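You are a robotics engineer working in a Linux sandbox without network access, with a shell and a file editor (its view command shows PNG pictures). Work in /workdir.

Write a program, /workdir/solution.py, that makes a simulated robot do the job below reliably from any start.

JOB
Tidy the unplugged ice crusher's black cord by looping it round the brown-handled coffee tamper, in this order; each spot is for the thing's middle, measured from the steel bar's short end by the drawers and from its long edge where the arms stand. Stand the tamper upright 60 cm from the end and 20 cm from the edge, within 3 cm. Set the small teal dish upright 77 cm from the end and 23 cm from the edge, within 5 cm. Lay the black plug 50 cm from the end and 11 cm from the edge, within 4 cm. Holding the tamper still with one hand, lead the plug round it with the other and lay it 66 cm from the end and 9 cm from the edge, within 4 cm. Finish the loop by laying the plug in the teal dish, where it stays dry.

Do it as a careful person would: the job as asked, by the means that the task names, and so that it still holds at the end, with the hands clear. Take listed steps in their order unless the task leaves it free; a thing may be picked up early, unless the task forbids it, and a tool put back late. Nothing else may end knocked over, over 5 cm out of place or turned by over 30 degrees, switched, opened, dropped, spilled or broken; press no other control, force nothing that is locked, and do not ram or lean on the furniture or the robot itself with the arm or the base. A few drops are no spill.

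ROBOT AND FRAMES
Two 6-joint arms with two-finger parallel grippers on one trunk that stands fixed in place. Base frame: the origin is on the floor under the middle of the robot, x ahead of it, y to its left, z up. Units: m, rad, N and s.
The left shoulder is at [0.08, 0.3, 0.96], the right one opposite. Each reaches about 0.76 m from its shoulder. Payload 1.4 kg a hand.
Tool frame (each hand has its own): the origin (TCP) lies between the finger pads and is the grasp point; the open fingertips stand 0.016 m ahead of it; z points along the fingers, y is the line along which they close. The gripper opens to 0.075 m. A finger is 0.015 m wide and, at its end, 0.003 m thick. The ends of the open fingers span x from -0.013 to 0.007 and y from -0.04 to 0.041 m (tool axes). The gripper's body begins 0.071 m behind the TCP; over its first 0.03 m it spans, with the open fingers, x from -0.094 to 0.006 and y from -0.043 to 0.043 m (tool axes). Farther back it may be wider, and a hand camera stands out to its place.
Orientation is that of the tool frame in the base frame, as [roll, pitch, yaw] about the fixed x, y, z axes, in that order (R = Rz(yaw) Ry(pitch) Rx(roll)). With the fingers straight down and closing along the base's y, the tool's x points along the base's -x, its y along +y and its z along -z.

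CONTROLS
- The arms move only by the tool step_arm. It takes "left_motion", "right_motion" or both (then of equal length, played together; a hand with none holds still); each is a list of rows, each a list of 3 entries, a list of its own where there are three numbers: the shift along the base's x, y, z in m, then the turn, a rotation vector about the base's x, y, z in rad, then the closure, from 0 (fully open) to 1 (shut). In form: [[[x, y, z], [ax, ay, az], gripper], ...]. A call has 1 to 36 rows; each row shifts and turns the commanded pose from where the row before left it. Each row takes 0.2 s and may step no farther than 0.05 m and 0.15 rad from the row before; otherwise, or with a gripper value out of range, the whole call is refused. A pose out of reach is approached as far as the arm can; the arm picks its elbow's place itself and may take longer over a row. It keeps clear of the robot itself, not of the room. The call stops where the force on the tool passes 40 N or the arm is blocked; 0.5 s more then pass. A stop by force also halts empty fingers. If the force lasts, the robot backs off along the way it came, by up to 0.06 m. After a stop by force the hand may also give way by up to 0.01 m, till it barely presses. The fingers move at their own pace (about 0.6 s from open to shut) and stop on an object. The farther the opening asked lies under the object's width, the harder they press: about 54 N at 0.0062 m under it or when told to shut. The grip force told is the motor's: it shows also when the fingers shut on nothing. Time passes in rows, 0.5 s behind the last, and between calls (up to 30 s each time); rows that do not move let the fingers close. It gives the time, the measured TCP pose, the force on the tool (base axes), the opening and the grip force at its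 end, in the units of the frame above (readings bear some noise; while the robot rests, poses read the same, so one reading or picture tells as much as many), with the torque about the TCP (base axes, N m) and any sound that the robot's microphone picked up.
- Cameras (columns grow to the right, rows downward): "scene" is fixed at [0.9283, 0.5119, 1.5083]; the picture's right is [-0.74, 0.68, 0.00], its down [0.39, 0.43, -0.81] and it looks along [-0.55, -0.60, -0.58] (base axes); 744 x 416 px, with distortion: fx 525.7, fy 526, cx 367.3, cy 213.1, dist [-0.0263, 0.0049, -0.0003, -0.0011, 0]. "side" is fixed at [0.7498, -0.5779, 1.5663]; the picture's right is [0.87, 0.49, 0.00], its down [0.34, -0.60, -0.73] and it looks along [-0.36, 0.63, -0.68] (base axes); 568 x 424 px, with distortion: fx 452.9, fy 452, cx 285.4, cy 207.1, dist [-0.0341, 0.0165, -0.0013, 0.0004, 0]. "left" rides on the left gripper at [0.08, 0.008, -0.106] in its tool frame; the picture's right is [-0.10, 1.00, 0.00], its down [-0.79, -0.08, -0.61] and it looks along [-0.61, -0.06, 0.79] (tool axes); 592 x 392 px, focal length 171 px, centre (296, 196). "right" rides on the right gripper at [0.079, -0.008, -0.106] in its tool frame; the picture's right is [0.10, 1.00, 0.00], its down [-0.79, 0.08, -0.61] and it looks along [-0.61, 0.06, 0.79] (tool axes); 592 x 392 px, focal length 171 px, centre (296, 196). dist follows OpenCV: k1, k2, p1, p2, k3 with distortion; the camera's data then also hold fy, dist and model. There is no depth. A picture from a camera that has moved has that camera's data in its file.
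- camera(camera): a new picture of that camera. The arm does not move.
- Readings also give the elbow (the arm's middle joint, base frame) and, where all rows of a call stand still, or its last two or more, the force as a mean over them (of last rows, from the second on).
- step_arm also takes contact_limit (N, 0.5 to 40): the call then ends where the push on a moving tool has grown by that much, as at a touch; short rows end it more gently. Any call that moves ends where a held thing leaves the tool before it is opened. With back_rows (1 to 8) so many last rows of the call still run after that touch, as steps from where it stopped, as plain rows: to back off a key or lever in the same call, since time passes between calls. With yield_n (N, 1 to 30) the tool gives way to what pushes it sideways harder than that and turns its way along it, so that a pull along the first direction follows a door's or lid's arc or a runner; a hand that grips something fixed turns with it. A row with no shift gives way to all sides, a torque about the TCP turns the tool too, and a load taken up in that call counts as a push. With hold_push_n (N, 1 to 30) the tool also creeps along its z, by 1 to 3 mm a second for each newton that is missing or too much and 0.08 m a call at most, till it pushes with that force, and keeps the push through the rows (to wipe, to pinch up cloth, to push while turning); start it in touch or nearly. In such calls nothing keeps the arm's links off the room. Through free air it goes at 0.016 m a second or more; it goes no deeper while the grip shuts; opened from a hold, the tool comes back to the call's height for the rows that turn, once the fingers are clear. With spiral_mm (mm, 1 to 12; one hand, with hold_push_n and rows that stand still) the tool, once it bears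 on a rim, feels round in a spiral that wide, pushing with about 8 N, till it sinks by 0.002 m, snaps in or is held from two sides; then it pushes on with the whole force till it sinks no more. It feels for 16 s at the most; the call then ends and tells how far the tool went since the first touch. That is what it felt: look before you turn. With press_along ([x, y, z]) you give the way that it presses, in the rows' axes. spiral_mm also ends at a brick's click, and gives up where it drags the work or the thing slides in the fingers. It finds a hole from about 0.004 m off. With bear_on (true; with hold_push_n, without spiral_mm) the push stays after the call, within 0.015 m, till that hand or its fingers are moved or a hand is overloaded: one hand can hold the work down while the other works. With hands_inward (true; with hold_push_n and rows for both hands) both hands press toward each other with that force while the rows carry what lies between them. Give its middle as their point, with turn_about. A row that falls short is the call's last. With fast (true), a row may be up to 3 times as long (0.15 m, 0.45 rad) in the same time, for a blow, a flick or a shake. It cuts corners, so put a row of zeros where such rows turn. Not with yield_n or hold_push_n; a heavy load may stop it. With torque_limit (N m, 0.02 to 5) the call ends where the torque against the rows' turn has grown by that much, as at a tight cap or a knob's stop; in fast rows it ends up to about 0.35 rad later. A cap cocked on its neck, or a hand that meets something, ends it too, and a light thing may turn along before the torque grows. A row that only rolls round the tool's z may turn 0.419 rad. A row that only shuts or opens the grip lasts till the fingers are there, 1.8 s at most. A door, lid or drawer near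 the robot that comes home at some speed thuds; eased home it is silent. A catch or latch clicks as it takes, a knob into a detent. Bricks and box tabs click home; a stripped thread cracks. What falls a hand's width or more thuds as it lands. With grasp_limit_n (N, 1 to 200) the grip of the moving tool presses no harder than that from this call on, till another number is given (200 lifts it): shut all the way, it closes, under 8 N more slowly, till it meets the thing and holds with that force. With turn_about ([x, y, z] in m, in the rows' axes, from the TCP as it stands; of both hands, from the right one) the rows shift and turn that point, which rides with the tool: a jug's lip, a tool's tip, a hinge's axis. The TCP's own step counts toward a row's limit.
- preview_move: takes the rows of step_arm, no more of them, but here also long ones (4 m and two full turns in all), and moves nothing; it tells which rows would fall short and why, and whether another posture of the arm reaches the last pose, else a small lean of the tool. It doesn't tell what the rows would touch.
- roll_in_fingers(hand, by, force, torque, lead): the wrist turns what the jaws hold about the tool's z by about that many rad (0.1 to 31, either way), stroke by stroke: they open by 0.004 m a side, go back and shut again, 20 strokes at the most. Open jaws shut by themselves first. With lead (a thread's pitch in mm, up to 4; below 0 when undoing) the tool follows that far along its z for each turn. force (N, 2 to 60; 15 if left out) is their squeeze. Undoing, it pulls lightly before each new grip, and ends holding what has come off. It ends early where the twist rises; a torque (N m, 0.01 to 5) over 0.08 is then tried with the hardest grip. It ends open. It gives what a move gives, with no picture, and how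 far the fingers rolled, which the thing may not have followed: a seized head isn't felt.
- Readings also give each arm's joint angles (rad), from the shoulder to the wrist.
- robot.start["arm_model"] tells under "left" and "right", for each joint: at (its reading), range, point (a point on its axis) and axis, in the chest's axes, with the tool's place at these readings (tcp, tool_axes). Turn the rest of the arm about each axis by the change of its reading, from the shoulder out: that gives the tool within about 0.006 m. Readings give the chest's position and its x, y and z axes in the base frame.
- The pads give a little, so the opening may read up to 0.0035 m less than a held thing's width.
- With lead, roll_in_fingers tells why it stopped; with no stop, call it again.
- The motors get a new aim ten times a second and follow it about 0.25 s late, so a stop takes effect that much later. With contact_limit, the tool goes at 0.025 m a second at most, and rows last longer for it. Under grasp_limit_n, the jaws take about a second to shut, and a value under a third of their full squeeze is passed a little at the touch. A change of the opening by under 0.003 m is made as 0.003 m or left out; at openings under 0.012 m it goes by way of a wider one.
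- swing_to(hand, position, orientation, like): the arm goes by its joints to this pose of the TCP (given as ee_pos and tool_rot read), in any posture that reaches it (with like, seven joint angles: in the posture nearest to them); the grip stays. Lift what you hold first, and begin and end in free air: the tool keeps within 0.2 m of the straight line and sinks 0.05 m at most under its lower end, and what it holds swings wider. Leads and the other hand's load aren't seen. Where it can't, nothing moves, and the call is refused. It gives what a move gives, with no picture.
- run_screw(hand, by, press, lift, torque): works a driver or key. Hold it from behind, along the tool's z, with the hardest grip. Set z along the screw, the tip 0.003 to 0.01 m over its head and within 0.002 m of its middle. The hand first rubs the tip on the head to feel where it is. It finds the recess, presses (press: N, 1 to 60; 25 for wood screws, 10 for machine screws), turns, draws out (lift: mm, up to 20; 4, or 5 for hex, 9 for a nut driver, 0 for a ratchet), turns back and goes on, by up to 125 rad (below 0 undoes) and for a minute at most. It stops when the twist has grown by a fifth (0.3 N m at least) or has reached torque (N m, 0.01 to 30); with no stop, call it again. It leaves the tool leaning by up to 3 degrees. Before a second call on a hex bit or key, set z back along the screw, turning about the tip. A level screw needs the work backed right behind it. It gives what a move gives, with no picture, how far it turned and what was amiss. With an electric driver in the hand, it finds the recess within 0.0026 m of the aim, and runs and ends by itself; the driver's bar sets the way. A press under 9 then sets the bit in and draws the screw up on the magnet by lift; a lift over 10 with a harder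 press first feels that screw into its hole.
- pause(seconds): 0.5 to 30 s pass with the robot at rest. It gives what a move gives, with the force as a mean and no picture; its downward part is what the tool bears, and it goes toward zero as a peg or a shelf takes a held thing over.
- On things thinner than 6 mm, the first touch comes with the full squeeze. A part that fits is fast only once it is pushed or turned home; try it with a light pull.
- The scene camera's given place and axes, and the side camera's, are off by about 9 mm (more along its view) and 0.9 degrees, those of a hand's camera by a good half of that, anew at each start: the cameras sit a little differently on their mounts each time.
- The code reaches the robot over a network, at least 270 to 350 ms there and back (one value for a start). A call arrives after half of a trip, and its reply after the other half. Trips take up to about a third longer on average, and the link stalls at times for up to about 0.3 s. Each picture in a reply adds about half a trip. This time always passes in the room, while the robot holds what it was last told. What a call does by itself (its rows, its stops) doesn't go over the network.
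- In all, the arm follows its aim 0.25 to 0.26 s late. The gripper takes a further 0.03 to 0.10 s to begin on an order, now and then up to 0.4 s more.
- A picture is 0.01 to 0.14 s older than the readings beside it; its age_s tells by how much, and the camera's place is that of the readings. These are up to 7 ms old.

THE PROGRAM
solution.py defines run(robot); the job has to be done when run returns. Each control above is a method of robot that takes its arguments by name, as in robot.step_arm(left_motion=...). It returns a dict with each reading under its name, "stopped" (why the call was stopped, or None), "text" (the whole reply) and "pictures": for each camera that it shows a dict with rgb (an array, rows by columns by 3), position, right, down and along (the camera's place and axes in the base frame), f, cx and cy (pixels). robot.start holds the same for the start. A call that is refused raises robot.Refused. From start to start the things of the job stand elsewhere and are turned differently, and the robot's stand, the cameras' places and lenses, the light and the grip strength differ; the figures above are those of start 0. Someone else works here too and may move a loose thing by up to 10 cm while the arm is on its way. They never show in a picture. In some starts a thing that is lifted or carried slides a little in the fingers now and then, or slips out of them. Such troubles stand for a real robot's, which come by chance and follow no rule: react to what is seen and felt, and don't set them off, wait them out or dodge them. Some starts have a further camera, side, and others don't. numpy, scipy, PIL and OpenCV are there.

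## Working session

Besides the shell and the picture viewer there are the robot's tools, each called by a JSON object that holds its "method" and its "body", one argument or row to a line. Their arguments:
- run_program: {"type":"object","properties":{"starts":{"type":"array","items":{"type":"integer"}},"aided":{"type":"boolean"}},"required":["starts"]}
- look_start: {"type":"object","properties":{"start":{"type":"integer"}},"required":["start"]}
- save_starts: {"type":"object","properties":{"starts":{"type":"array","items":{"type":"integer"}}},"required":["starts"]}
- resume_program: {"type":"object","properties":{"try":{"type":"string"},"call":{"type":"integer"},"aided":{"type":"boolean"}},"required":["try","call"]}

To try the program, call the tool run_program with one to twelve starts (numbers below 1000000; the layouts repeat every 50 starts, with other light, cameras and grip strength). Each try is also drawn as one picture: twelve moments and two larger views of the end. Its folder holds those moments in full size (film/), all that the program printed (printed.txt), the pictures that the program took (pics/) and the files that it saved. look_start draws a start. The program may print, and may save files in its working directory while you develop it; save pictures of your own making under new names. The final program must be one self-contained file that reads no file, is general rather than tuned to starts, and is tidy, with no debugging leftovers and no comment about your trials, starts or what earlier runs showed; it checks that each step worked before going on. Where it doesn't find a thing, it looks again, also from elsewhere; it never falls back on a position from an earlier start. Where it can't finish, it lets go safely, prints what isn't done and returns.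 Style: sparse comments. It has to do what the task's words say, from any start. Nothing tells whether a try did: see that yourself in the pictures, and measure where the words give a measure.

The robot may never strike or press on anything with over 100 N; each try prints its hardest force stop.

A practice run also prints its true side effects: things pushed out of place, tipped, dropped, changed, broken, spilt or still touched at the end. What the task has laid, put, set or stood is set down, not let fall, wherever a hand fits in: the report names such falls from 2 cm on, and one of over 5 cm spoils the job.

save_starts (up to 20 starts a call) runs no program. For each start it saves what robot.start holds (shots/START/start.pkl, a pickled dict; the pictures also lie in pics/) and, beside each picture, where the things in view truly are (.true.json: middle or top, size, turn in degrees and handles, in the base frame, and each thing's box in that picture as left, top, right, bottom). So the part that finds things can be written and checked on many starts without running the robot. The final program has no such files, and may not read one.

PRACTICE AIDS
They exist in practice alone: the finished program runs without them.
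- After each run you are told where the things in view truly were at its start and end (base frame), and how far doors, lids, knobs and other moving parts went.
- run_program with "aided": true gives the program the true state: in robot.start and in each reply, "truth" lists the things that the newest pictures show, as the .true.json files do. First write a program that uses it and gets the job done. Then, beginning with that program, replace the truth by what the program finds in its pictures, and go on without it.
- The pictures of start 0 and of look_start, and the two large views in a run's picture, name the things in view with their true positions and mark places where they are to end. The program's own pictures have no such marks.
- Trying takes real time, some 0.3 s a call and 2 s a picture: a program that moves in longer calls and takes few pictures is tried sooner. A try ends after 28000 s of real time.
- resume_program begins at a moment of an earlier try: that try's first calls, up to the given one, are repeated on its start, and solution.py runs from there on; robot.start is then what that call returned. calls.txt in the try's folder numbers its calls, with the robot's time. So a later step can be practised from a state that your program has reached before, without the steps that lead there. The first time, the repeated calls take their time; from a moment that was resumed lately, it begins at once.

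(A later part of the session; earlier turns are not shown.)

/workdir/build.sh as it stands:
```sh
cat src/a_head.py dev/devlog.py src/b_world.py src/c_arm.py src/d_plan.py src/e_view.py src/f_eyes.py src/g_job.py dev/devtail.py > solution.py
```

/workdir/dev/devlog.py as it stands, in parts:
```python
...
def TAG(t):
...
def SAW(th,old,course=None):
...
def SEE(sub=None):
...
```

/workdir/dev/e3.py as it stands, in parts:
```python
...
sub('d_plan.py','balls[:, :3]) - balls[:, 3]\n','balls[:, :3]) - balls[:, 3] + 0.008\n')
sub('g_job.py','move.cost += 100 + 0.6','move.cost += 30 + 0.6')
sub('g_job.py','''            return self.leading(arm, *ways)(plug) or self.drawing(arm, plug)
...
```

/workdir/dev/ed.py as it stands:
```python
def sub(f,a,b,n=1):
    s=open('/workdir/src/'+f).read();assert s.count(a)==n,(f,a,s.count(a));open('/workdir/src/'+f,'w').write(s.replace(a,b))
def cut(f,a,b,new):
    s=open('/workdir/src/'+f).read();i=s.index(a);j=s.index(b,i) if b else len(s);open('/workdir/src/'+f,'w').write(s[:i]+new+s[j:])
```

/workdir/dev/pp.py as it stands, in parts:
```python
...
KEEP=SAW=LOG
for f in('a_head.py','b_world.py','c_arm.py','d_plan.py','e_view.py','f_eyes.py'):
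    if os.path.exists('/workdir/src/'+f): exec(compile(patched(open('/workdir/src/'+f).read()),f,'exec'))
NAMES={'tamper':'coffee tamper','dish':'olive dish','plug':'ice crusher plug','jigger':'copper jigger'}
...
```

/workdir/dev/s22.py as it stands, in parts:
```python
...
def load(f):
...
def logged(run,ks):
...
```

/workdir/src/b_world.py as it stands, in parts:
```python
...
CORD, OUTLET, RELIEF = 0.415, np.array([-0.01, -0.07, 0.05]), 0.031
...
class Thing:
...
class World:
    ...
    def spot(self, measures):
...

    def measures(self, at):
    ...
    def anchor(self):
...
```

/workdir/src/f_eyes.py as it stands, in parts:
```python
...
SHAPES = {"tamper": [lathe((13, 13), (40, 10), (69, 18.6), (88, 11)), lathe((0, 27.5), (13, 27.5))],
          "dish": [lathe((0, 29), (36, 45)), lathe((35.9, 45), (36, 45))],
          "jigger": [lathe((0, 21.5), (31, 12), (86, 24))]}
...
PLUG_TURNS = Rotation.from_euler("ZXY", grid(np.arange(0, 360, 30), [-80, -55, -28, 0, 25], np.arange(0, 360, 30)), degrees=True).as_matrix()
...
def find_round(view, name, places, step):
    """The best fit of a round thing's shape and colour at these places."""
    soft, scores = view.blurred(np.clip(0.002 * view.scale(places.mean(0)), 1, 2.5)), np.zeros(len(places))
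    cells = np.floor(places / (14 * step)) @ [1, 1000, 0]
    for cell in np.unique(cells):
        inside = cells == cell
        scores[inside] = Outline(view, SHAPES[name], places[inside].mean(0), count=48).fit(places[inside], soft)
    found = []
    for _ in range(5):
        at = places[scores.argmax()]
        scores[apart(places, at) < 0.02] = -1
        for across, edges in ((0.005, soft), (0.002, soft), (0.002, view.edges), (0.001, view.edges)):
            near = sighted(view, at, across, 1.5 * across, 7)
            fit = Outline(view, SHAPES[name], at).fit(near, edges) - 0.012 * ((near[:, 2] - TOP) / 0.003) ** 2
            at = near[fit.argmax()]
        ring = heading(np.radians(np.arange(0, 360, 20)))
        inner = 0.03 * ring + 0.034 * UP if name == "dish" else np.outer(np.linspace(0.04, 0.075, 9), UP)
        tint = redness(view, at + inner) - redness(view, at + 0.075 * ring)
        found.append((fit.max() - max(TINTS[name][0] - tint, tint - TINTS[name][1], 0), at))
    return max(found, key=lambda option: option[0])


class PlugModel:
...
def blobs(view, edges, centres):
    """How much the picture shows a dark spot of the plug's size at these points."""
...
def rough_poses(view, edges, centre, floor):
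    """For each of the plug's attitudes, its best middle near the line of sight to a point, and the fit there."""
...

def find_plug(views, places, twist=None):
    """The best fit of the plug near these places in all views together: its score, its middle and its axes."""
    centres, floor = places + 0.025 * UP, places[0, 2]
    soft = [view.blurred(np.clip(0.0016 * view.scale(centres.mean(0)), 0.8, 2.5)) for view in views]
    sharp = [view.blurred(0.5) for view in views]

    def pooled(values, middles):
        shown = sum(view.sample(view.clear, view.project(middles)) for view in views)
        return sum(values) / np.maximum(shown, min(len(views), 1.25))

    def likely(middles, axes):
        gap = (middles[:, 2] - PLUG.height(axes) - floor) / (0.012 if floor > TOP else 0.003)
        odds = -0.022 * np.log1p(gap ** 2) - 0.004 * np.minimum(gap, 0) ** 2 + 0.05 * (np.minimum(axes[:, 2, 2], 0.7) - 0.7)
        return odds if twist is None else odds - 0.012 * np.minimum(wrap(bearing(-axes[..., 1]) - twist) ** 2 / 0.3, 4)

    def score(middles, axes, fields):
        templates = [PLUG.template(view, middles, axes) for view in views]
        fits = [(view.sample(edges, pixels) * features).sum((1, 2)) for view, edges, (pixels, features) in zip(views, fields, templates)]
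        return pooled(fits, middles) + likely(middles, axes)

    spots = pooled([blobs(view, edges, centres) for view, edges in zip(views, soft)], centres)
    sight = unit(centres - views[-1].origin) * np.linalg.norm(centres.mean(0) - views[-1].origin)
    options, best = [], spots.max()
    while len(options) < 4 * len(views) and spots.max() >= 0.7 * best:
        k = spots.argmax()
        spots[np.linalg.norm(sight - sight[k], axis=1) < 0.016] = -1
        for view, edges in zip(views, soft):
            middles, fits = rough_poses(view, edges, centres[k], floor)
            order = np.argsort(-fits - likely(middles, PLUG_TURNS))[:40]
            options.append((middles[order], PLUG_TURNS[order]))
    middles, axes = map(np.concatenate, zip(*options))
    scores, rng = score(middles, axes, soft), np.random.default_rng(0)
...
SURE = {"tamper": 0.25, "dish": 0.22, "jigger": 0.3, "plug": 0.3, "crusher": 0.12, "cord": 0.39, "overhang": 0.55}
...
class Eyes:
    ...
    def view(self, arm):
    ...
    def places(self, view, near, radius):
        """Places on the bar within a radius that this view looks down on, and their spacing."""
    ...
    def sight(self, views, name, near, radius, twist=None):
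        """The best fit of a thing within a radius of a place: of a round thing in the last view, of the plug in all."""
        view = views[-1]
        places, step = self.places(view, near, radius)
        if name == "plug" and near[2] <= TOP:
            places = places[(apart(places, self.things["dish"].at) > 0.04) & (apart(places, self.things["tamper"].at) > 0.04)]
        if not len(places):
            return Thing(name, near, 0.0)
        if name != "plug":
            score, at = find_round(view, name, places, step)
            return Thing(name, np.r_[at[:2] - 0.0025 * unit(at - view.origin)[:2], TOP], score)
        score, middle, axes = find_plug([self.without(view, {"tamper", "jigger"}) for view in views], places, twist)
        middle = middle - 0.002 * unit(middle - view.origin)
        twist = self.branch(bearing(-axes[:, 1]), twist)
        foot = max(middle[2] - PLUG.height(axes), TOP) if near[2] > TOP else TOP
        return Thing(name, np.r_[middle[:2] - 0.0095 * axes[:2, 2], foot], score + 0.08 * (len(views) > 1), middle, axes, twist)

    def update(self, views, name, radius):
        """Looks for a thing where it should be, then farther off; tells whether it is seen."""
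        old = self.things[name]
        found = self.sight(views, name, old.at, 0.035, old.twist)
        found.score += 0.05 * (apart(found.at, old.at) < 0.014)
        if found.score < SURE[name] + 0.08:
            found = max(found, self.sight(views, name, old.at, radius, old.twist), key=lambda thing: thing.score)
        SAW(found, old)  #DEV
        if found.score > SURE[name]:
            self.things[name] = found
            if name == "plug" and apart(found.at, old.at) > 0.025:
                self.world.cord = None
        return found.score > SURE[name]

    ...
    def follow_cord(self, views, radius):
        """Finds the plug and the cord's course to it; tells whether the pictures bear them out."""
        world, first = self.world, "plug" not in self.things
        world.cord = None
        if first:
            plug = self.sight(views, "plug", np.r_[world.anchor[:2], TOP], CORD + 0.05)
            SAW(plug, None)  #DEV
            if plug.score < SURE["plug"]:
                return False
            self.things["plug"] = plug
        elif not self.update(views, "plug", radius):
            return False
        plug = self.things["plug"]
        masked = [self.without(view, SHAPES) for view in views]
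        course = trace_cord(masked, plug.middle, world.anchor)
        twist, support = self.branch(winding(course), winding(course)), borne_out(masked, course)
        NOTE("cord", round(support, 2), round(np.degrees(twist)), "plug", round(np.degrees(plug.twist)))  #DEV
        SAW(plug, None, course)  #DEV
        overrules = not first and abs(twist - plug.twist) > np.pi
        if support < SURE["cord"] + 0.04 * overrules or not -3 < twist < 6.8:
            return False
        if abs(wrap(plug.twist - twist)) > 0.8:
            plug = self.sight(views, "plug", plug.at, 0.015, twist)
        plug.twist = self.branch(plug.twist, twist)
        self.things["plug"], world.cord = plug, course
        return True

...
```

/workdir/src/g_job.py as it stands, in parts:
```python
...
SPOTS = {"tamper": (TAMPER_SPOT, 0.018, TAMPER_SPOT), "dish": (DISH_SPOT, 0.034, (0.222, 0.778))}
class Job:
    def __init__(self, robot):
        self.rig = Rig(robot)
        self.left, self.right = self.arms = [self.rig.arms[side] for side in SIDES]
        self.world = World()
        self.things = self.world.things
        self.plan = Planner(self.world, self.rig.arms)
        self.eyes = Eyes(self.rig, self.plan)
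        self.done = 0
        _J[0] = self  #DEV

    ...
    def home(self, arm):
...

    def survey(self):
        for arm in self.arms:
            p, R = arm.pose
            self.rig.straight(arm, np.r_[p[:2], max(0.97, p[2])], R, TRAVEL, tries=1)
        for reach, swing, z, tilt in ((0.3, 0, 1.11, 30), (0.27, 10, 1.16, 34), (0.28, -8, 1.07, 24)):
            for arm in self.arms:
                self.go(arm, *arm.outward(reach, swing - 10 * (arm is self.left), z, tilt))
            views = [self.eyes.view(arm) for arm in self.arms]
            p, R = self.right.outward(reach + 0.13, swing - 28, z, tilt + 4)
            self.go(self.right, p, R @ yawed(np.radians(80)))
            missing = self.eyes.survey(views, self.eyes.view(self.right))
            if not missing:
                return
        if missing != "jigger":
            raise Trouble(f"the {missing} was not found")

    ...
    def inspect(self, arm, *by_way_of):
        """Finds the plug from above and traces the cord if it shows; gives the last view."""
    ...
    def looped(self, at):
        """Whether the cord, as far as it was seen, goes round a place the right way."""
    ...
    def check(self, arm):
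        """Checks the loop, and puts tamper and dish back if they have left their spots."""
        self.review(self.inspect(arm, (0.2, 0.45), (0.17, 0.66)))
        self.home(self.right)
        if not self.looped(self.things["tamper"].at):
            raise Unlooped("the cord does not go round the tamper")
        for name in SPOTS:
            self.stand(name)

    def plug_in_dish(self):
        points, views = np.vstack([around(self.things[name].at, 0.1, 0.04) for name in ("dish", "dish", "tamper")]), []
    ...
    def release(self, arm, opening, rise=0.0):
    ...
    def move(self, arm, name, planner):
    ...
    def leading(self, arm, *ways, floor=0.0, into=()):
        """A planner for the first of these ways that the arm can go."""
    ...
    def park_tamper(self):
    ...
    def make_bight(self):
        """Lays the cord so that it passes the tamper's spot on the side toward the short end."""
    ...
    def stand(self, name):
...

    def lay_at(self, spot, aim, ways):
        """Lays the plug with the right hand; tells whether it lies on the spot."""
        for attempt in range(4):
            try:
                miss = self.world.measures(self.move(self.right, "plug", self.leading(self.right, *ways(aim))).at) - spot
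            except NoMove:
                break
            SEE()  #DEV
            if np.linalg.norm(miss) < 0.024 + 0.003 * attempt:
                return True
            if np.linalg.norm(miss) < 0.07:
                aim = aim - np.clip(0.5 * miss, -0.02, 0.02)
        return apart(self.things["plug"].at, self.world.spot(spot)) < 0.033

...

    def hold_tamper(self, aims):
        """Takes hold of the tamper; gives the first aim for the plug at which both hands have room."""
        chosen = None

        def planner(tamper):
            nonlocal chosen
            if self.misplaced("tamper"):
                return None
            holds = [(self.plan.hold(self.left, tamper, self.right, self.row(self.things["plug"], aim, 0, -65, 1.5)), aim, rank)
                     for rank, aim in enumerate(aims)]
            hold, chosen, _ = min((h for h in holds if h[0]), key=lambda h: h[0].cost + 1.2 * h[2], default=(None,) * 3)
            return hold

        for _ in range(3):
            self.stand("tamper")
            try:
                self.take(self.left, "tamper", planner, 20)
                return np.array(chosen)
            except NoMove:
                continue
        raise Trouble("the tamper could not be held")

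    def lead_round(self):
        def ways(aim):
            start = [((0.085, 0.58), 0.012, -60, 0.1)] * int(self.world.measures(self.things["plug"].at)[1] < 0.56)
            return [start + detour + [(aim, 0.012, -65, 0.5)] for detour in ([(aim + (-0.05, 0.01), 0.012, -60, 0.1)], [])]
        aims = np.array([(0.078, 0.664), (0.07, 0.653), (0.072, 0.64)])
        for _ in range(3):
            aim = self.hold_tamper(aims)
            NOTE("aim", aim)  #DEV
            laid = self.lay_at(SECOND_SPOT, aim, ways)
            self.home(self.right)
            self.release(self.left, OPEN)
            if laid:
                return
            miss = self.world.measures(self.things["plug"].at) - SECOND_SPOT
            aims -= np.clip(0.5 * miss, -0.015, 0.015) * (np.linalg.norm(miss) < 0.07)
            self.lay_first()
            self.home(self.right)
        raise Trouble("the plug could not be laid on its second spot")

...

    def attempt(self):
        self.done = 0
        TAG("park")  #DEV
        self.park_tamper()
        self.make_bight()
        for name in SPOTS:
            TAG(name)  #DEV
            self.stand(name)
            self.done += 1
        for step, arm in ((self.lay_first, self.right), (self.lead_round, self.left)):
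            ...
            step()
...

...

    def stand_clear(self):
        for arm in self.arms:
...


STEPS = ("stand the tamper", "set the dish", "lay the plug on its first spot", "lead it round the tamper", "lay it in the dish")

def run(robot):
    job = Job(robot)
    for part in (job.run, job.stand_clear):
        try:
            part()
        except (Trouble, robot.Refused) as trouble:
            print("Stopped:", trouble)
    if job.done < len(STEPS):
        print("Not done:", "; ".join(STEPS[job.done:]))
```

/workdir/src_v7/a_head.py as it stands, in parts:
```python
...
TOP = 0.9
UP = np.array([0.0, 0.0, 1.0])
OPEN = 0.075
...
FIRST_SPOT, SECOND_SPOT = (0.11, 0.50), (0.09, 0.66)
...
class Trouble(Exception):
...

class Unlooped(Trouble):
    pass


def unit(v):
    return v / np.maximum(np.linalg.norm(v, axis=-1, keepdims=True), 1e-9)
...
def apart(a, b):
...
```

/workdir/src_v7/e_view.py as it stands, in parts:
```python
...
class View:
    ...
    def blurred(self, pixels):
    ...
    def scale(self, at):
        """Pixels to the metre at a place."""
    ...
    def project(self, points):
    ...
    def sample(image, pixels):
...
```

View /workdir/view/m.png

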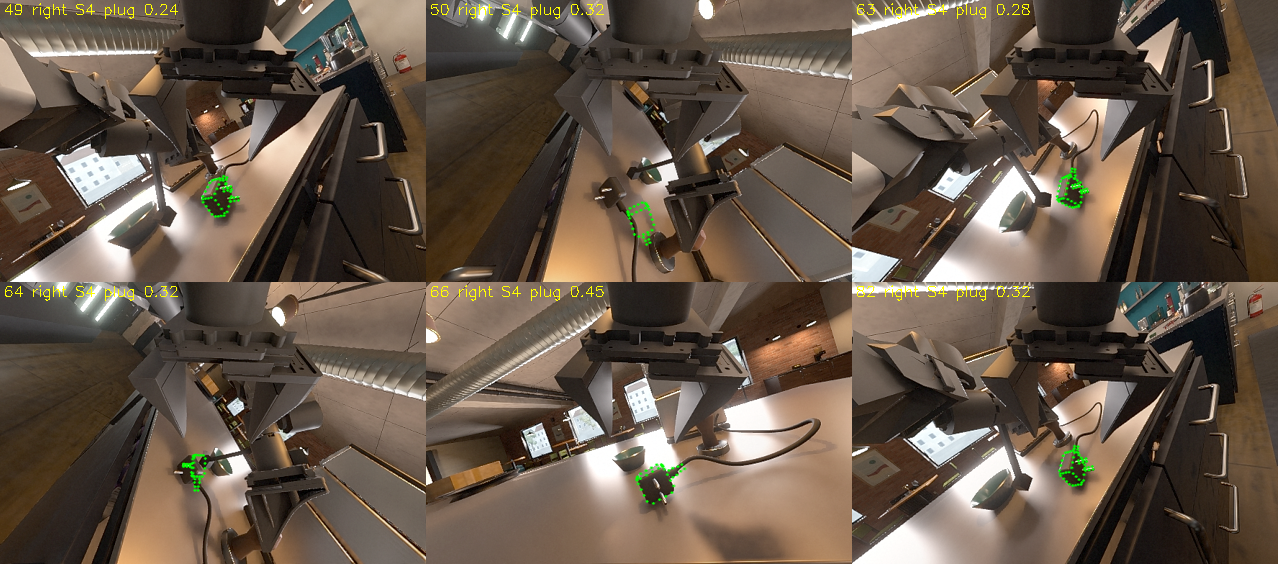

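```bash
cd /workdir; cat > dev/s24.py <<'E'
import re,glob,sys,numpy as np
T=[];F=[]
for run in sorted(sum((glob.glob(f'/workdir/runs/{a}*') for a in sys.argv[1:]),[])):
    prev='';tag=''
    for l in open(run+'/notes.txt'):
        if l.startswith('=='): tag=l.split()[1]
        m=re.match(r'saw (\d+) plug ([\d.]+) \[.*?\] was (\[.*?\]|None) (-?\d+) err \[ *(\S+?)\.? +(\S+?)\.?\]',l)
        if m and not prev.startswith('cord'):
            s=float(m[2]);e=np.hypot(float(m[5]),float(m[6]))
            (T if e<16 else F).append((s,run[-3:],tag,m[1],round(e),m[3]=='None'))
        prev=l
print(len(T),np.histogram([t[0] for t in T],[0,.2,.25,.3,.32,.34,.36,.38,.4,.45,1])[0]);print(len(F),np.histogram([t[0] for t in F],[0,.2,.25,.3,.32,.34,.36,.38,.4,.45,1])[0])
print([f for f in F if f[0]>=.3])
E
python3 dev/s24.py 028 029 030 031 032 034 035 040
```

```text
744 [  2   3  22  16  27  35  50  45 157 387]
72 [ 4 21 26  8  5  2  2  0  2  2]
[(0.43, '209', 'hand0', '18', 21, False), (0.35, '218', 'hand0', '15', 36, False), (0.41, '222', 'S4', '51', 22, False), (0.31, '246', 'hand1', '29', 342, False), (0.31, '254', 'hand0', '16', 97, False), (0.31, '254', 'hand1', '24', 93, False), (0.33, '296', 'S4', '85', 26, False), (0.31, '296', 'S5', '106', 171, False), (0.31, '296', 'S5', '107', 214, False), (0.37, '232', 'S4', '53', 17, False), (0.33, '236', 'hand0', '18', 230, False), (0.46, '236', 'hand0', '23', 343, False), (0.3, '236', 'hand3', '40', 198, False), (0.31, '236', 'hand3', '41', 207, False), (0.34, '238', 'hand0', '12', 18, False), (0.32, '241', 'S4', '50', 71, False), (0.32, '241', 'S4', '64', 28, False), (0.45, '241', 'S4', '66', 21, False), (0.36, '242', 'start', '6', 249, True), (0.32, '242', 'start', '7', 251, False), (0.31, '242', 'bend', '18', 182, False)]
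```

```bash
cd /workdir; cat > dev/s23.py <<'E'
from s22 import *
run='/workdir/runs/040_start242';job=load(run+'/state_park_22.pkl');V=logged(run,(4,5,6));w=job.world;true=w.spot((.155,.356))
P,_=job.eyes.places(V[-1],np.r_[w.anchor[:2],TOP],.465);c=P+.025*UP
soft=[v.blurred(np.clip(0.0016*v.scale(c.mean(0)),.8,2.5)) for v in V];B=np.array([blobs(v,e,c) for v,e in zip(V,soft)]);S=np.array([v.sample(v.clear,v.project(c)) for v in V])
sp=B.sum(0)/np.maximum(S.sum(0),1.25)
k=apart(P,true)<.02;print('true',sp[k].max(),B[:,k].max(1),k.sum())
for _ in range(10):
    k=sp.argmax();print(w.measures(P[k]).round(3),sp[k].round(2),B[:,k].round(2),S[:,k].round(1));sp[apart(P,P[k])<.02]=-1
E
OMP_NUM_THREADS=1 python3 dev/s23.py
```

```text
true 0.573640959909162 [0.60952105 0.60229217 0.55952074] 66
[0.123 0.655] 0.68 [0.56 0.24 0.56] [1. 0. 1.]
[0.01  0.569] 0.66 [0.28 0.44 0.1 ] [0. 1. 0.]
[0.114 0.694] 0.65 [0.42 0.31 0.18] [1.  0.  0.4]
[0.292 0.911] 0.6 [0.27 0.48 0.  ] [0.1 1.  0. ]
[0.313 0.512] 0.59 [0.6  0.58 0.59] [1. 1. 1.]
[0.157 0.356] 0.57 [0.59 0.6  0.53] [1. 1. 1.]
[0.209 0.872] 0.54 [0.26 0.41 0.  ] [0.1 1.  0. ]
[0.235 0.842] 0.54 [0.5  0.58 0.  ] [1. 1. 0.]
[0.244 0.915] 0.54 [0.2  0.47 0.  ] [0. 1. 0.]
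[0.014 0.4  ] 0.51 [0.53 0.47 0.51] [1. 1. 1.]
```

```bash
cd /workdir; cat > dev/s25.py <<'E'
# first search over logged starts
from pp import *
from multiprocessing import Pool
def one(run):
    L=pickle.load(open(run+'/log.pkl','rb'));C=pickle.load(open(run+'/cal.pkl','rb'))
    ks=[k for k in sorted(C) if L[k][0]=='start' and k>0][:3]
    if len(ks)<3: return
    T={t['name']:t for e in L[:ks[-1]+1] for t in e[1].get('truth') or []};c=T['steel bar top']['top']
    e=Eyes.__new__(Eyes);e.world=w_=World(c[0]-.36,c[1]-1.143);w_.crusher=w_.spot((.335,.593));e.things=w_.things
    for n in SHAPES: e.things[n]=Thing(n,np.r_[T[NAMES[n]]['centre'][:2],TOP])
    V=[]
    for k in ks:
        p=next(iter(L[k][1]['pictures'].values()));v=C[k];w=View(dict(p,position=v['origin'],right=v['axes'][0],down=v['axes'][1],along=v['axes'][2]));w.clear=np.unpackbits(v['clear']).reshape(392,592).astype(np.float32);V.append(w)
    t=time.time();p=e.sight(V,'plug',np.r_[w_.anchor[:2],TOP],.465)
    return run[-3:],round(p.score,2),round(1000*apart(p.at,T['ice crusher plug']['centre'][:2]+[TOP])),round(time.time()-t,1)
R=[r for r in Pool(2).map(one,sorted(sum((glob.glob(f'/workdir/runs/{a}*') for a in sys.argv[1:]),[]))) if r]
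print(len(R),'mean score',np.mean([r[1] for r in R]).round(3),'err',np.median([r[2] for r in R]),'time',np.mean([r[3] for r in R]).round(1),[r for r in R if r[2]>12 or r[1]<.34])
E
cd dev; OMP_NUM_THREADS=1 python3 s25.py 028 029 030 031 032 034 035 040; cd ..; python3 - <<'E'
import sys; sys.path.insert(0,'dev')
from ed import *
sub('f_eyes.py','''    soft = [view.blurred(np.clip(0.0016 * view.scale(centres.mean(0)), 0.8, 2.5)) for view in views]
    sharp = [view.blurred(0.5) for view in views]
''','''    soft = [view.blurred(np.clip(0.0016 * view.scale(centres.mean(0)), 0.8, 2.5)) for view in views]
    sharp = [view.blurred(0.5) for view in views]
    clear = [cv2.GaussianBlur(view.clear, (0, 0), 0.014 * view.scale(centres.mean(0))) for view in views]
''')
sub('f_eyes.py','shown = sum(view.sample(view.clear, view.project(middles)) for view in views)','shown = sum(view.sample(share, view.project(middles)) for view, share in zip(views, clear))')
sub('f_eyes.py','while len(options) < 4 * len(views) and','while len(options) < (4 + min(len(places) // 1200, 8)) * len(views) and')
E
cd dev; OMP_NUM_THREADS=1 python3 s25.py 028 029 030 031 032 034 035 040
```

```text
43 mean score 0.405 err 3.0 time 3.2 [('219', np.float64(0.36), 352, 2.8), ('221', np.float64(0.24), 278, 3.3), ('242', np.float64(0.36), 250, 2.8)]
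43 mean score 0.403 err 3.0 time 5.2 [('221', np.float64(0.25), 303, 5.9), ('242', np.float64(0.31), 251, 5.2)]
```

```bash
cd /workdir/dev; SUB='    scores, rng = score(middles, axes, soft), np.random.default_rng(0)=>    scores, rng = score(middles, axes, soft), np.random.default_rng(0);n=40*len(views);print([((middles[i*n+s.argmax()][:2]*1000).round().tolist(),round(s.max(),2).item()) for i,s in enumerate(scores.reshape(-1,n))]);;        order = np.argsort(-scores)[:keep]=>        order = np.argsort(-scores)[:keep];print(middles[order[0]].round(3),scores[order[:3]].round(2))' OMP_NUM_THREADS=1 python3 s25.py 040_start242 028_start221; grep -h "^start" ../runs/028_start221/printed.txt; grep "plug" ../runs/028_start221/notes.txt | head -5
```

```text
[([643.0, 290.0], 0.17), ([673.0, -128.0], 0.14), ([364.0, -70.0], 0.15), ([518.0, -294.0], 0.12), ([601.0, 214.0], 0.13), ([518.0, -285.0], 0.11), ([579.0, 226.0], 0.12), ([364.0, -196.0], 0.14), ([364.0, -196.0], 0.14), ([364.0, -135.0], 0.1), ([364.0, -148.0], 0.11), ([364.0, -183.0], 0.13)]
[0.643 0.29  0.928] [0.17 0.17 0.15]
[0.642 0.291 0.929] [0.18 0.18 0.17]
[0.643 0.292 0.929] [0.19 0.19 0.18]
[ 0.368 -0.067  0.925] [0.23 0.23 0.23]
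[([409.0, -224.0], 0.09), ([410.0, -227.0], 0.1), ([411.0, -212.0], 0.1), ([409.0, -183.0], 0.13), ([403.0, -263.0], 0.1), ([409.0, -241.0], 0.09), ([713.0, -126.0], 0.09), ([411.0, -175.0], 0.08), ([411.0, -134.0], 0.09), ([405.0, -165.0], 0.08), ([410.0, -278.0], 0.1), ([410.0, -133.0], 0.09)]
[ 0.409 -0.183  0.917] [0.13 0.12 0.1 ]
[ 0.409 -0.183  0.917] [0.13 0.13 0.13]
[ 0.409 -0.183  0.916] [0.14 0.14 0.14]
[ 0.409 -0.183  0.916] [0.17 0.17 0.16]
2 mean score 0.28 err 277.0 time 5.8 [('221', np.float64(0.25), 303, 5.7), ('242', np.float64(0.31), 251, 5.9)]
start [248 292] th -69 true [249 294  19]
saw 6 plug 0.26 [ -5 460] was None 90 err [-253.  165.]
saw 7 plug 0.37 [247 294] was None -64 err [-0. -1.]
cord 0.37 -364 plug -64
saw 7 plug 0.37 [247 294] was None -64 err [-0. -1.]
saw 8 plug 0.51 [247 293] was [247 294] -69 err [-1. -2.]
```

```bash
cd /workdir; python3 - <<'E'
import sys; sys.path.insert(0,'dev')
from ed import *
cut('f_eyes.py','''    options, best = [], spots.max()''','''        for _ in range(5):
            steps = spread''','''    tries, best = [], spots.max()
    while len(tries) < 4 + min(len(places) // 1200, 8) and spots.max() >= 0.7 * best:
        tries.append(centres[spots.argmax()])
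        spots[np.linalg.norm(sight - sight[spots.argmax()], axis=1) < 0.016] = -1
    options = []
    for centre in tries:
        poses = []
        for view, edges in zip(views, soft):
            middles, fits = rough_poses(view, edges, centre, floor)
            order = np.argsort(-fits - likely(middles, PLUG_TURNS))[:40]
            poses.append((middles[order], PLUG_TURNS[order]))
        middles, axes = map(np.concatenate, zip(*poses))
        order = np.argsort(-score(middles, axes, soft))[:max(48 // len(tries), 8)]
        options.append((middles[order], axes[order]))
    middles, axes = map(np.concatenate, zip(*options))
    scores, rng = np.zeros(len(axes)), np.random.default_rng(0)
    for keep, spread, fields in ((len(axes), 1.0, soft), (20, 0.7, soft), (10, 0.5, sharp), (4, 0.25, sharp)):
        order = np.argsort(-scores)[:keep]
        middles, axes = middles[order], axes[order]
''')
E
cd dev; OMP_NUM_THREADS=1 python3 s25.py 028 029 030 031 032 034 035 040; ls
```

```text
43 mean score 0.406 err 3.0 time 6.4 [('221', np.float64(0.25), 302, 6.9), ('233', np.float64(0.38), 131, 7.0)]
aided1.py
aided2.py
aided3.py
cal.py
cal10.py
cal2.py
cal3.py
cal4.py
cal5.py
cal6.py
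cal7.py
cal8.py
cal9.py
common.py
cords.py
core.py
devlog.py
devtail.py
e1.py
e2.py
e3.py
ed.py
exp1.py
exp2.py
exp3.py
exp4.py
exp5.py
fing.py
fing2.py
fing3.py
hand.py
handed.pkl
k1.py
k2.py
k3.py
k4.py
k5.py
k6.py
lastpics.py
lev_020.pkl
lev_021.pkl
lib0.py
lib1.py
manh.py
mapself.py
mk_th.py
mock.py
mont.py
mont2.py
ms.py
msum.sh
n.sh
orth.py
ov.py
p1.py
pics.py
pp.py
pp1.py
pp2.py
pp3.py
pp4.py
pp5.py
pp6.py
pp7.py
pp8.py
pp9.py
pr1.py
pr2.py
pr3.py
prc.py
pref_0.pkl
pref_1.pkl
prof.py
pt_0.pkl
pt_1.pkl
q1.py
q10.py
q11.py
q2.py
q3.py
q4.py
q5.py
q6.py
q7.py
q8.py
q9.py
r1.py
r10.py
r11.py
r12.py
r13.py
r14.py
r15.py
r16.py
r17.py
r18.py
r19.py
r2.py
r20.py
r3.py
r4.py
r5.py
r6.py
r7.py
r8.py
r9.py
resume.json
rod.py
rs.py
rt_0.pkl
rt_1.pkl
s1.py
s10.py
s11.py
s12.py
s13.py
s14.py
s15.py
s16.py
s17.py
s18.py
s19.py
s2.py
s20.py
s21.py
s22.py
s23.py
s24.py
s25.py
s3.py
s4.py
s5.py
s6.py
s7.py
s8.py
s9.py
saw.py
sc.py
seq.py
shapes.pkl
shapes.py
sil.py
state.pkl
t1.py
t2.py
t3.py
thtab.py
tp_020.pkl
tp_021.pkl
tr.py
track.py
zc.py
```

```bash
cd /workdir/dev; sed -i 's/^    return run\[-3:\],round(p.score,2)/    if os.environ.get("V"): m=[e.without(v,SHAPES) for v in V];c=trace_cord(m,p.middle,w_.anchor);print(run[-12:],w_.measures(p.at),p.score,borne_out(m,c),e.sight(V,"plug",np.r_[T["ice crusher plug"]["centre"][:2],TOP],.03).score)\n&/' s25.py; V=1 OMP_NUM_THREADS=1 python3 s25.py 034_start233 035_start233; cd ..; SC=.72 python3 dev/saw.py 034_start233 4-6 3
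```

```text
034_start233 [0.00162496 0.33890507] 0.37825428244776416 -0.08082814589383021 0.3647972282722061
035_start233 [0.12568711 0.38593133] 0.3965170275174213 0.5745819184854294 0.39461389903600586
2 mean score 0.39 err 66.5 time 11.7 [('233', np.float64(0.38), 131, 11.7)]
```

View /workdir/view/m.png

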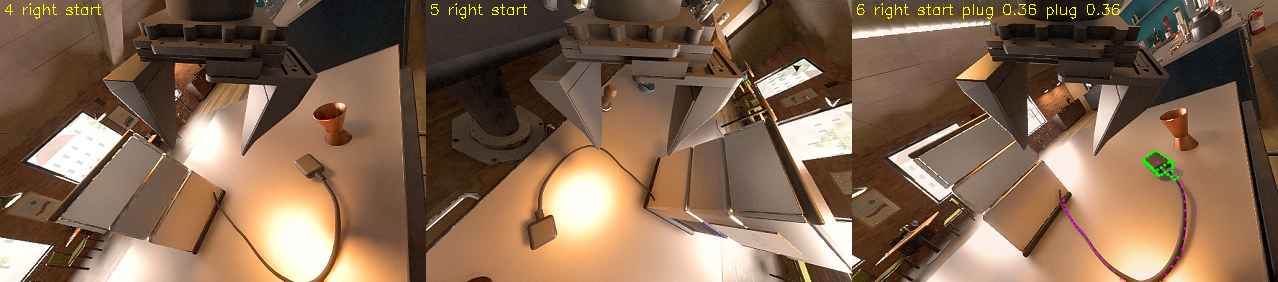

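```bash
cd /workdir; python3 - <<'E'
import sys; sys.path.insert(0,'dev')
from ed import *
sub('f_eyes.py','def find_plug(views, places, twist=None):','def find_plug(views, places, lip, twist):')
sub('f_eyes.py','''        return odds if twist is None''','''        odds -= 0.1 * np.clip((lip + 0.012 - middles[:, 0]) / 0.015, 0, 1)
        return odds if twist is None''')
sub('f_eyes.py','for view in views], places, twist)','for view in views], places, self.world.lip, twist)')
sub('f_eyes.py','''            found = max(found, self.sight(views, name, old.at, radius, old.twist), key=lambda thing: thing.score)
''','''            afar = self.sight(views, name, old.at, radius, old.twist)
            afar.score -= 0.04 * (apart(afar.at, old.at) > 0.04)
            found = max(found, afar, key=lambda thing: thing.score)
''')
cut('f_eyes.py','''        if first:
            plug = self.sight''','''        masked = [self.without''','''        if first:
            plug = self.sight(views, "plug", np.r_[world.anchor[:2], TOP], CORD + 0.05)
            SAW(plug, None)  #DEV
            if plug.score < SURE["plug"]:
                return False
        elif self.update(views, "plug", radius):
            plug = self.things["plug"]
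        else:
            return False
''')
sub('f_eyes.py','''        overrules = not first''','''        if support > 0.2:
            self.things["plug"] = plug
        overrules = not first''')
E
cd dev; OMP_NUM_THREADS=1 python3 s25.py 028 029 030 031 032 034 035 040; sed -n '/def follow_cord/,/def overhanging/p' ../src/f_eyes.py
```

```text
43 mean score 0.404 err 3.0 time 6.5 [('221', np.float64(0.21), 226, 7.1)]
    def follow_cord(self, views, radius):
        """Finds the plug and the cord's course to it; tells whether the pictures bear them out."""
        world, first = self.world, "plug" not in self.things
        world.cord = None
        if first:
            plug = self.sight(views, "plug", np.r_[world.anchor[:2], TOP], CORD + 0.05)
            SAW(plug, None)  #DEV
            if plug.score < SURE["plug"]:
                return False
        elif self.update(views, "plug", radius):
            plug = self.things["plug"]
        else:
            return False
        masked = [self.without(view, SHAPES) for view in views]
        course = trace_cord(masked, plug.middle, world.anchor)
        twist, support = self.branch(winding(course), winding(course)), borne_out(masked, course)
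        NOTE("cord", round(support, 2), round(np.degrees(twist)), "plug", round(np.degrees(plug.twist)))  #DEV
        SAW(plug, None, course)  #DEV
        if support > 0.2:
            self.things["plug"] = plug
        overrules = not first and abs(twist - plug.twist) > np.pi
        if support < SURE["cord"] + 0.04 * overrules or not -3 < twist < 6.8:
            return False
        if abs(wrap(plug.twist - twist)) > 0.8:
            plug = self.sight(views, "plug", plug.at, 0.015, twist)
        plug.twist = self.branch(plug.twist, twist)
        self.things["plug"], world.cord = plug, course
        return True

    def overhanging(self, views):
```

```bash
cd /workdir; python3 - <<'E'
import sys; sys.path.insert(0,'dev')
from ed import *
sub('g_job.py','        self.done = 0\n        _J[0]','        self.ready, self.done = False, 0\n        _J[0]')
sub('g_job.py','''    def survey(self):
        for arm in self.arms:
''','''    def survey(self):
        self.things.clear()
        for arm in self.arms:
''')
sub('g_job.py','''        if not self.looped(self.things["tamper"].at):
            raise Unlooped("the cord does not go round the tamper")
        for name in SPOTS:
            self.stand(name)
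''','''        if not self.looped(self.things["tamper"].at):
            self.ready, self.done = False, 0
            raise Trouble("the cord does not go round the tamper")
        for name in SPOTS:
            self.stand(name)
''')
sub('a_head.py','''class Unlooped(Trouble):
    pass


''','')
cut('g_job.py','    def lay_at(','    def hold_tamper','''    def miss(self, spot):
        return self.world.measures(self.things["plug"].at) - spot

    def lay_at(self, spot, aim, ways):
        """Lays the plug with the right hand, and again while it isn't seen on the spot."""
        with suppress(NoMove):
            for attempt in range(4):
                self.move(self.right, "plug", self.leading(self.right, *ways(aim)))
                miss = self.miss(spot)
                SEE()  #DEV
                if np.linalg.norm(miss) < 0.024 + 0.003 * attempt:
                    return
                aim = aim - np.clip(0.5 * miss, -0.02, 0.02) * (np.linalg.norm(miss) < 0.07)

    def lay_first(self):
        def ways(aim):
            return [[(over, 0.015, -50, 0.05), (aim, 0.012, -50, 0.3)] for over in ((0.225, 0.435), (0.2, 0.44), (0.16, 0.46))]
        self.home(self.left)
        self.lay_at(FIRST_SPOT, np.array([0.115, 0.495]), ways)
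        if np.linalg.norm(self.miss(FIRST_SPOT)) > 0.033:
            raise Trouble("the plug could not be laid on its first spot")
        self.check(self.right)

''')
cut('g_job.py','''            laid = self.lay_at(SECOND''','''        raise Trouble("the plug could not be laid on its second''','''            self.lay_at(SECOND_SPOT, aim, ways)
            self.home(self.right)
            self.release(self.left, OPEN)
            self.check(self.left)
            miss = self.miss(SECOND_SPOT)
            if np.linalg.norm(miss) < 0.032:
                return
            aims -= np.clip(0.5 * miss, -0.015, 0.015) * (np.linalg.norm(miss) < 0.07)
            self.lay_first()
''')
cut('g_job.py','    def attempt(self):','    def stand_clear','''    def attempt(self, arm):
        """Looks at everything afresh, and goes on from the first step that isn't done."""
        steps = [lambda: self.stand("tamper"), lambda: self.stand("dish"), self.lay_first, self.lead_round, self.lay_in_dish]
        self.survey()
        if self.done < 4:
            TAG("start")  #DEV
            self.inspect(arm)
        for arm in self.arms:
            self.home(arm)
        if not self.ready:
            TAG("park")  #DEV
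            self.park_tamper()
            self.make_bight()
            self.ready = True
        for step in steps[self.done:]:
            TAG(("tamper", "dish", "S3", "S4", "S5")[self.done])  #DEV
            step()
            self.done += 1

''')
cut('g_job.py','def run(robot):',None,'''def run(robot):
    job = Job(robot)
    for arm in (job.right, job.left, job.right):
        for part in (lambda: job.attempt(arm), job.stand_clear):
            try:
                part()
            except (Trouble, robot.Refused) as trouble:
                print("Stopped:", trouble)
        if job.done == len(STEPS):
            return
    print("Not done:", "; ".join(STEPS[job.done:]))
''')
E
sed -n '/def lead_round/,/def attempt/p' src/g_job.py
```

```text
    def lead_round(self):
        def ways(aim):
            start = [((0.085, 0.58), 0.012, -60, 0.1)] * int(self.world.measures(self.things["plug"].at)[1] < 0.56)
            return [start + detour + [(aim, 0.012, -65, 0.5)] for detour in ([(aim + (-0.05, 0.01), 0.012, -60, 0.1)], [])]
        aims = np.array([(0.078, 0.664), (0.07, 0.653), (0.072, 0.64)])
        for _ in range(3):
            aim = self.hold_tamper(aims)
            NOTE("aim", aim)  #DEV
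            self.lay_at(SECOND_SPOT, aim, ways)
            self.home(self.right)
            self.release(self.left, OPEN)
            self.check(self.left)
            miss = self.miss(SECOND_SPOT)
            if np.linalg.norm(miss) < 0.032:
                return
            aims -= np.clip(0.5 * miss, -0.015, 0.015) * (np.linalg.norm(miss) < 0.07)
            self.lay_first()
        raise Trouble("the plug could not be laid on its second spot")

    def lay_in_dish(self):
        def planner(plug):
            way = [((0.15, 0.75), 0.045, -90, 0.2), (self.world.measures(self.things["dish"].at), 0.045, -115, 1.5)]
            return self.leading(self.left, way, way[1:], floor=DISH_FLOOR + 0.008, into=("dish",))(plug)
        for _ in range(5):
            if "plug" in self.things:
                self.put(self.left, "plug", self.take(self.left, "plug", planner), rise=0.025)
            inside = self.plug_in_dish()
            SEE()  #DEV
            if inside:
                self.things.pop("plug", None)
            else:
                self.inspect(self.left)
            if not self.looped(self.things["tamper"].at):
                raise Trouble("the cord does not go round the tamper")
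            if inside and not any(map(self.misplaced, SPOTS)):
                return
            for name in SPOTS:
                self.stand(name)
        raise Trouble("the plug is not in the dish")

    def attempt(self, arm):
```

```bash
cd /workdir; python3 - <<'E'
import sys; sys.path.insert(0,'dev')
from ed import *
sub('g_job.py','''        self.things.clear()
''','''        self.things.clear()
        self.world.cord = None
''')
E
sh build.sh; python3 -c "import ast;ast.parse(open('solution.py').read())"; grep -c Unlooped solution.py
```

```text
0
```

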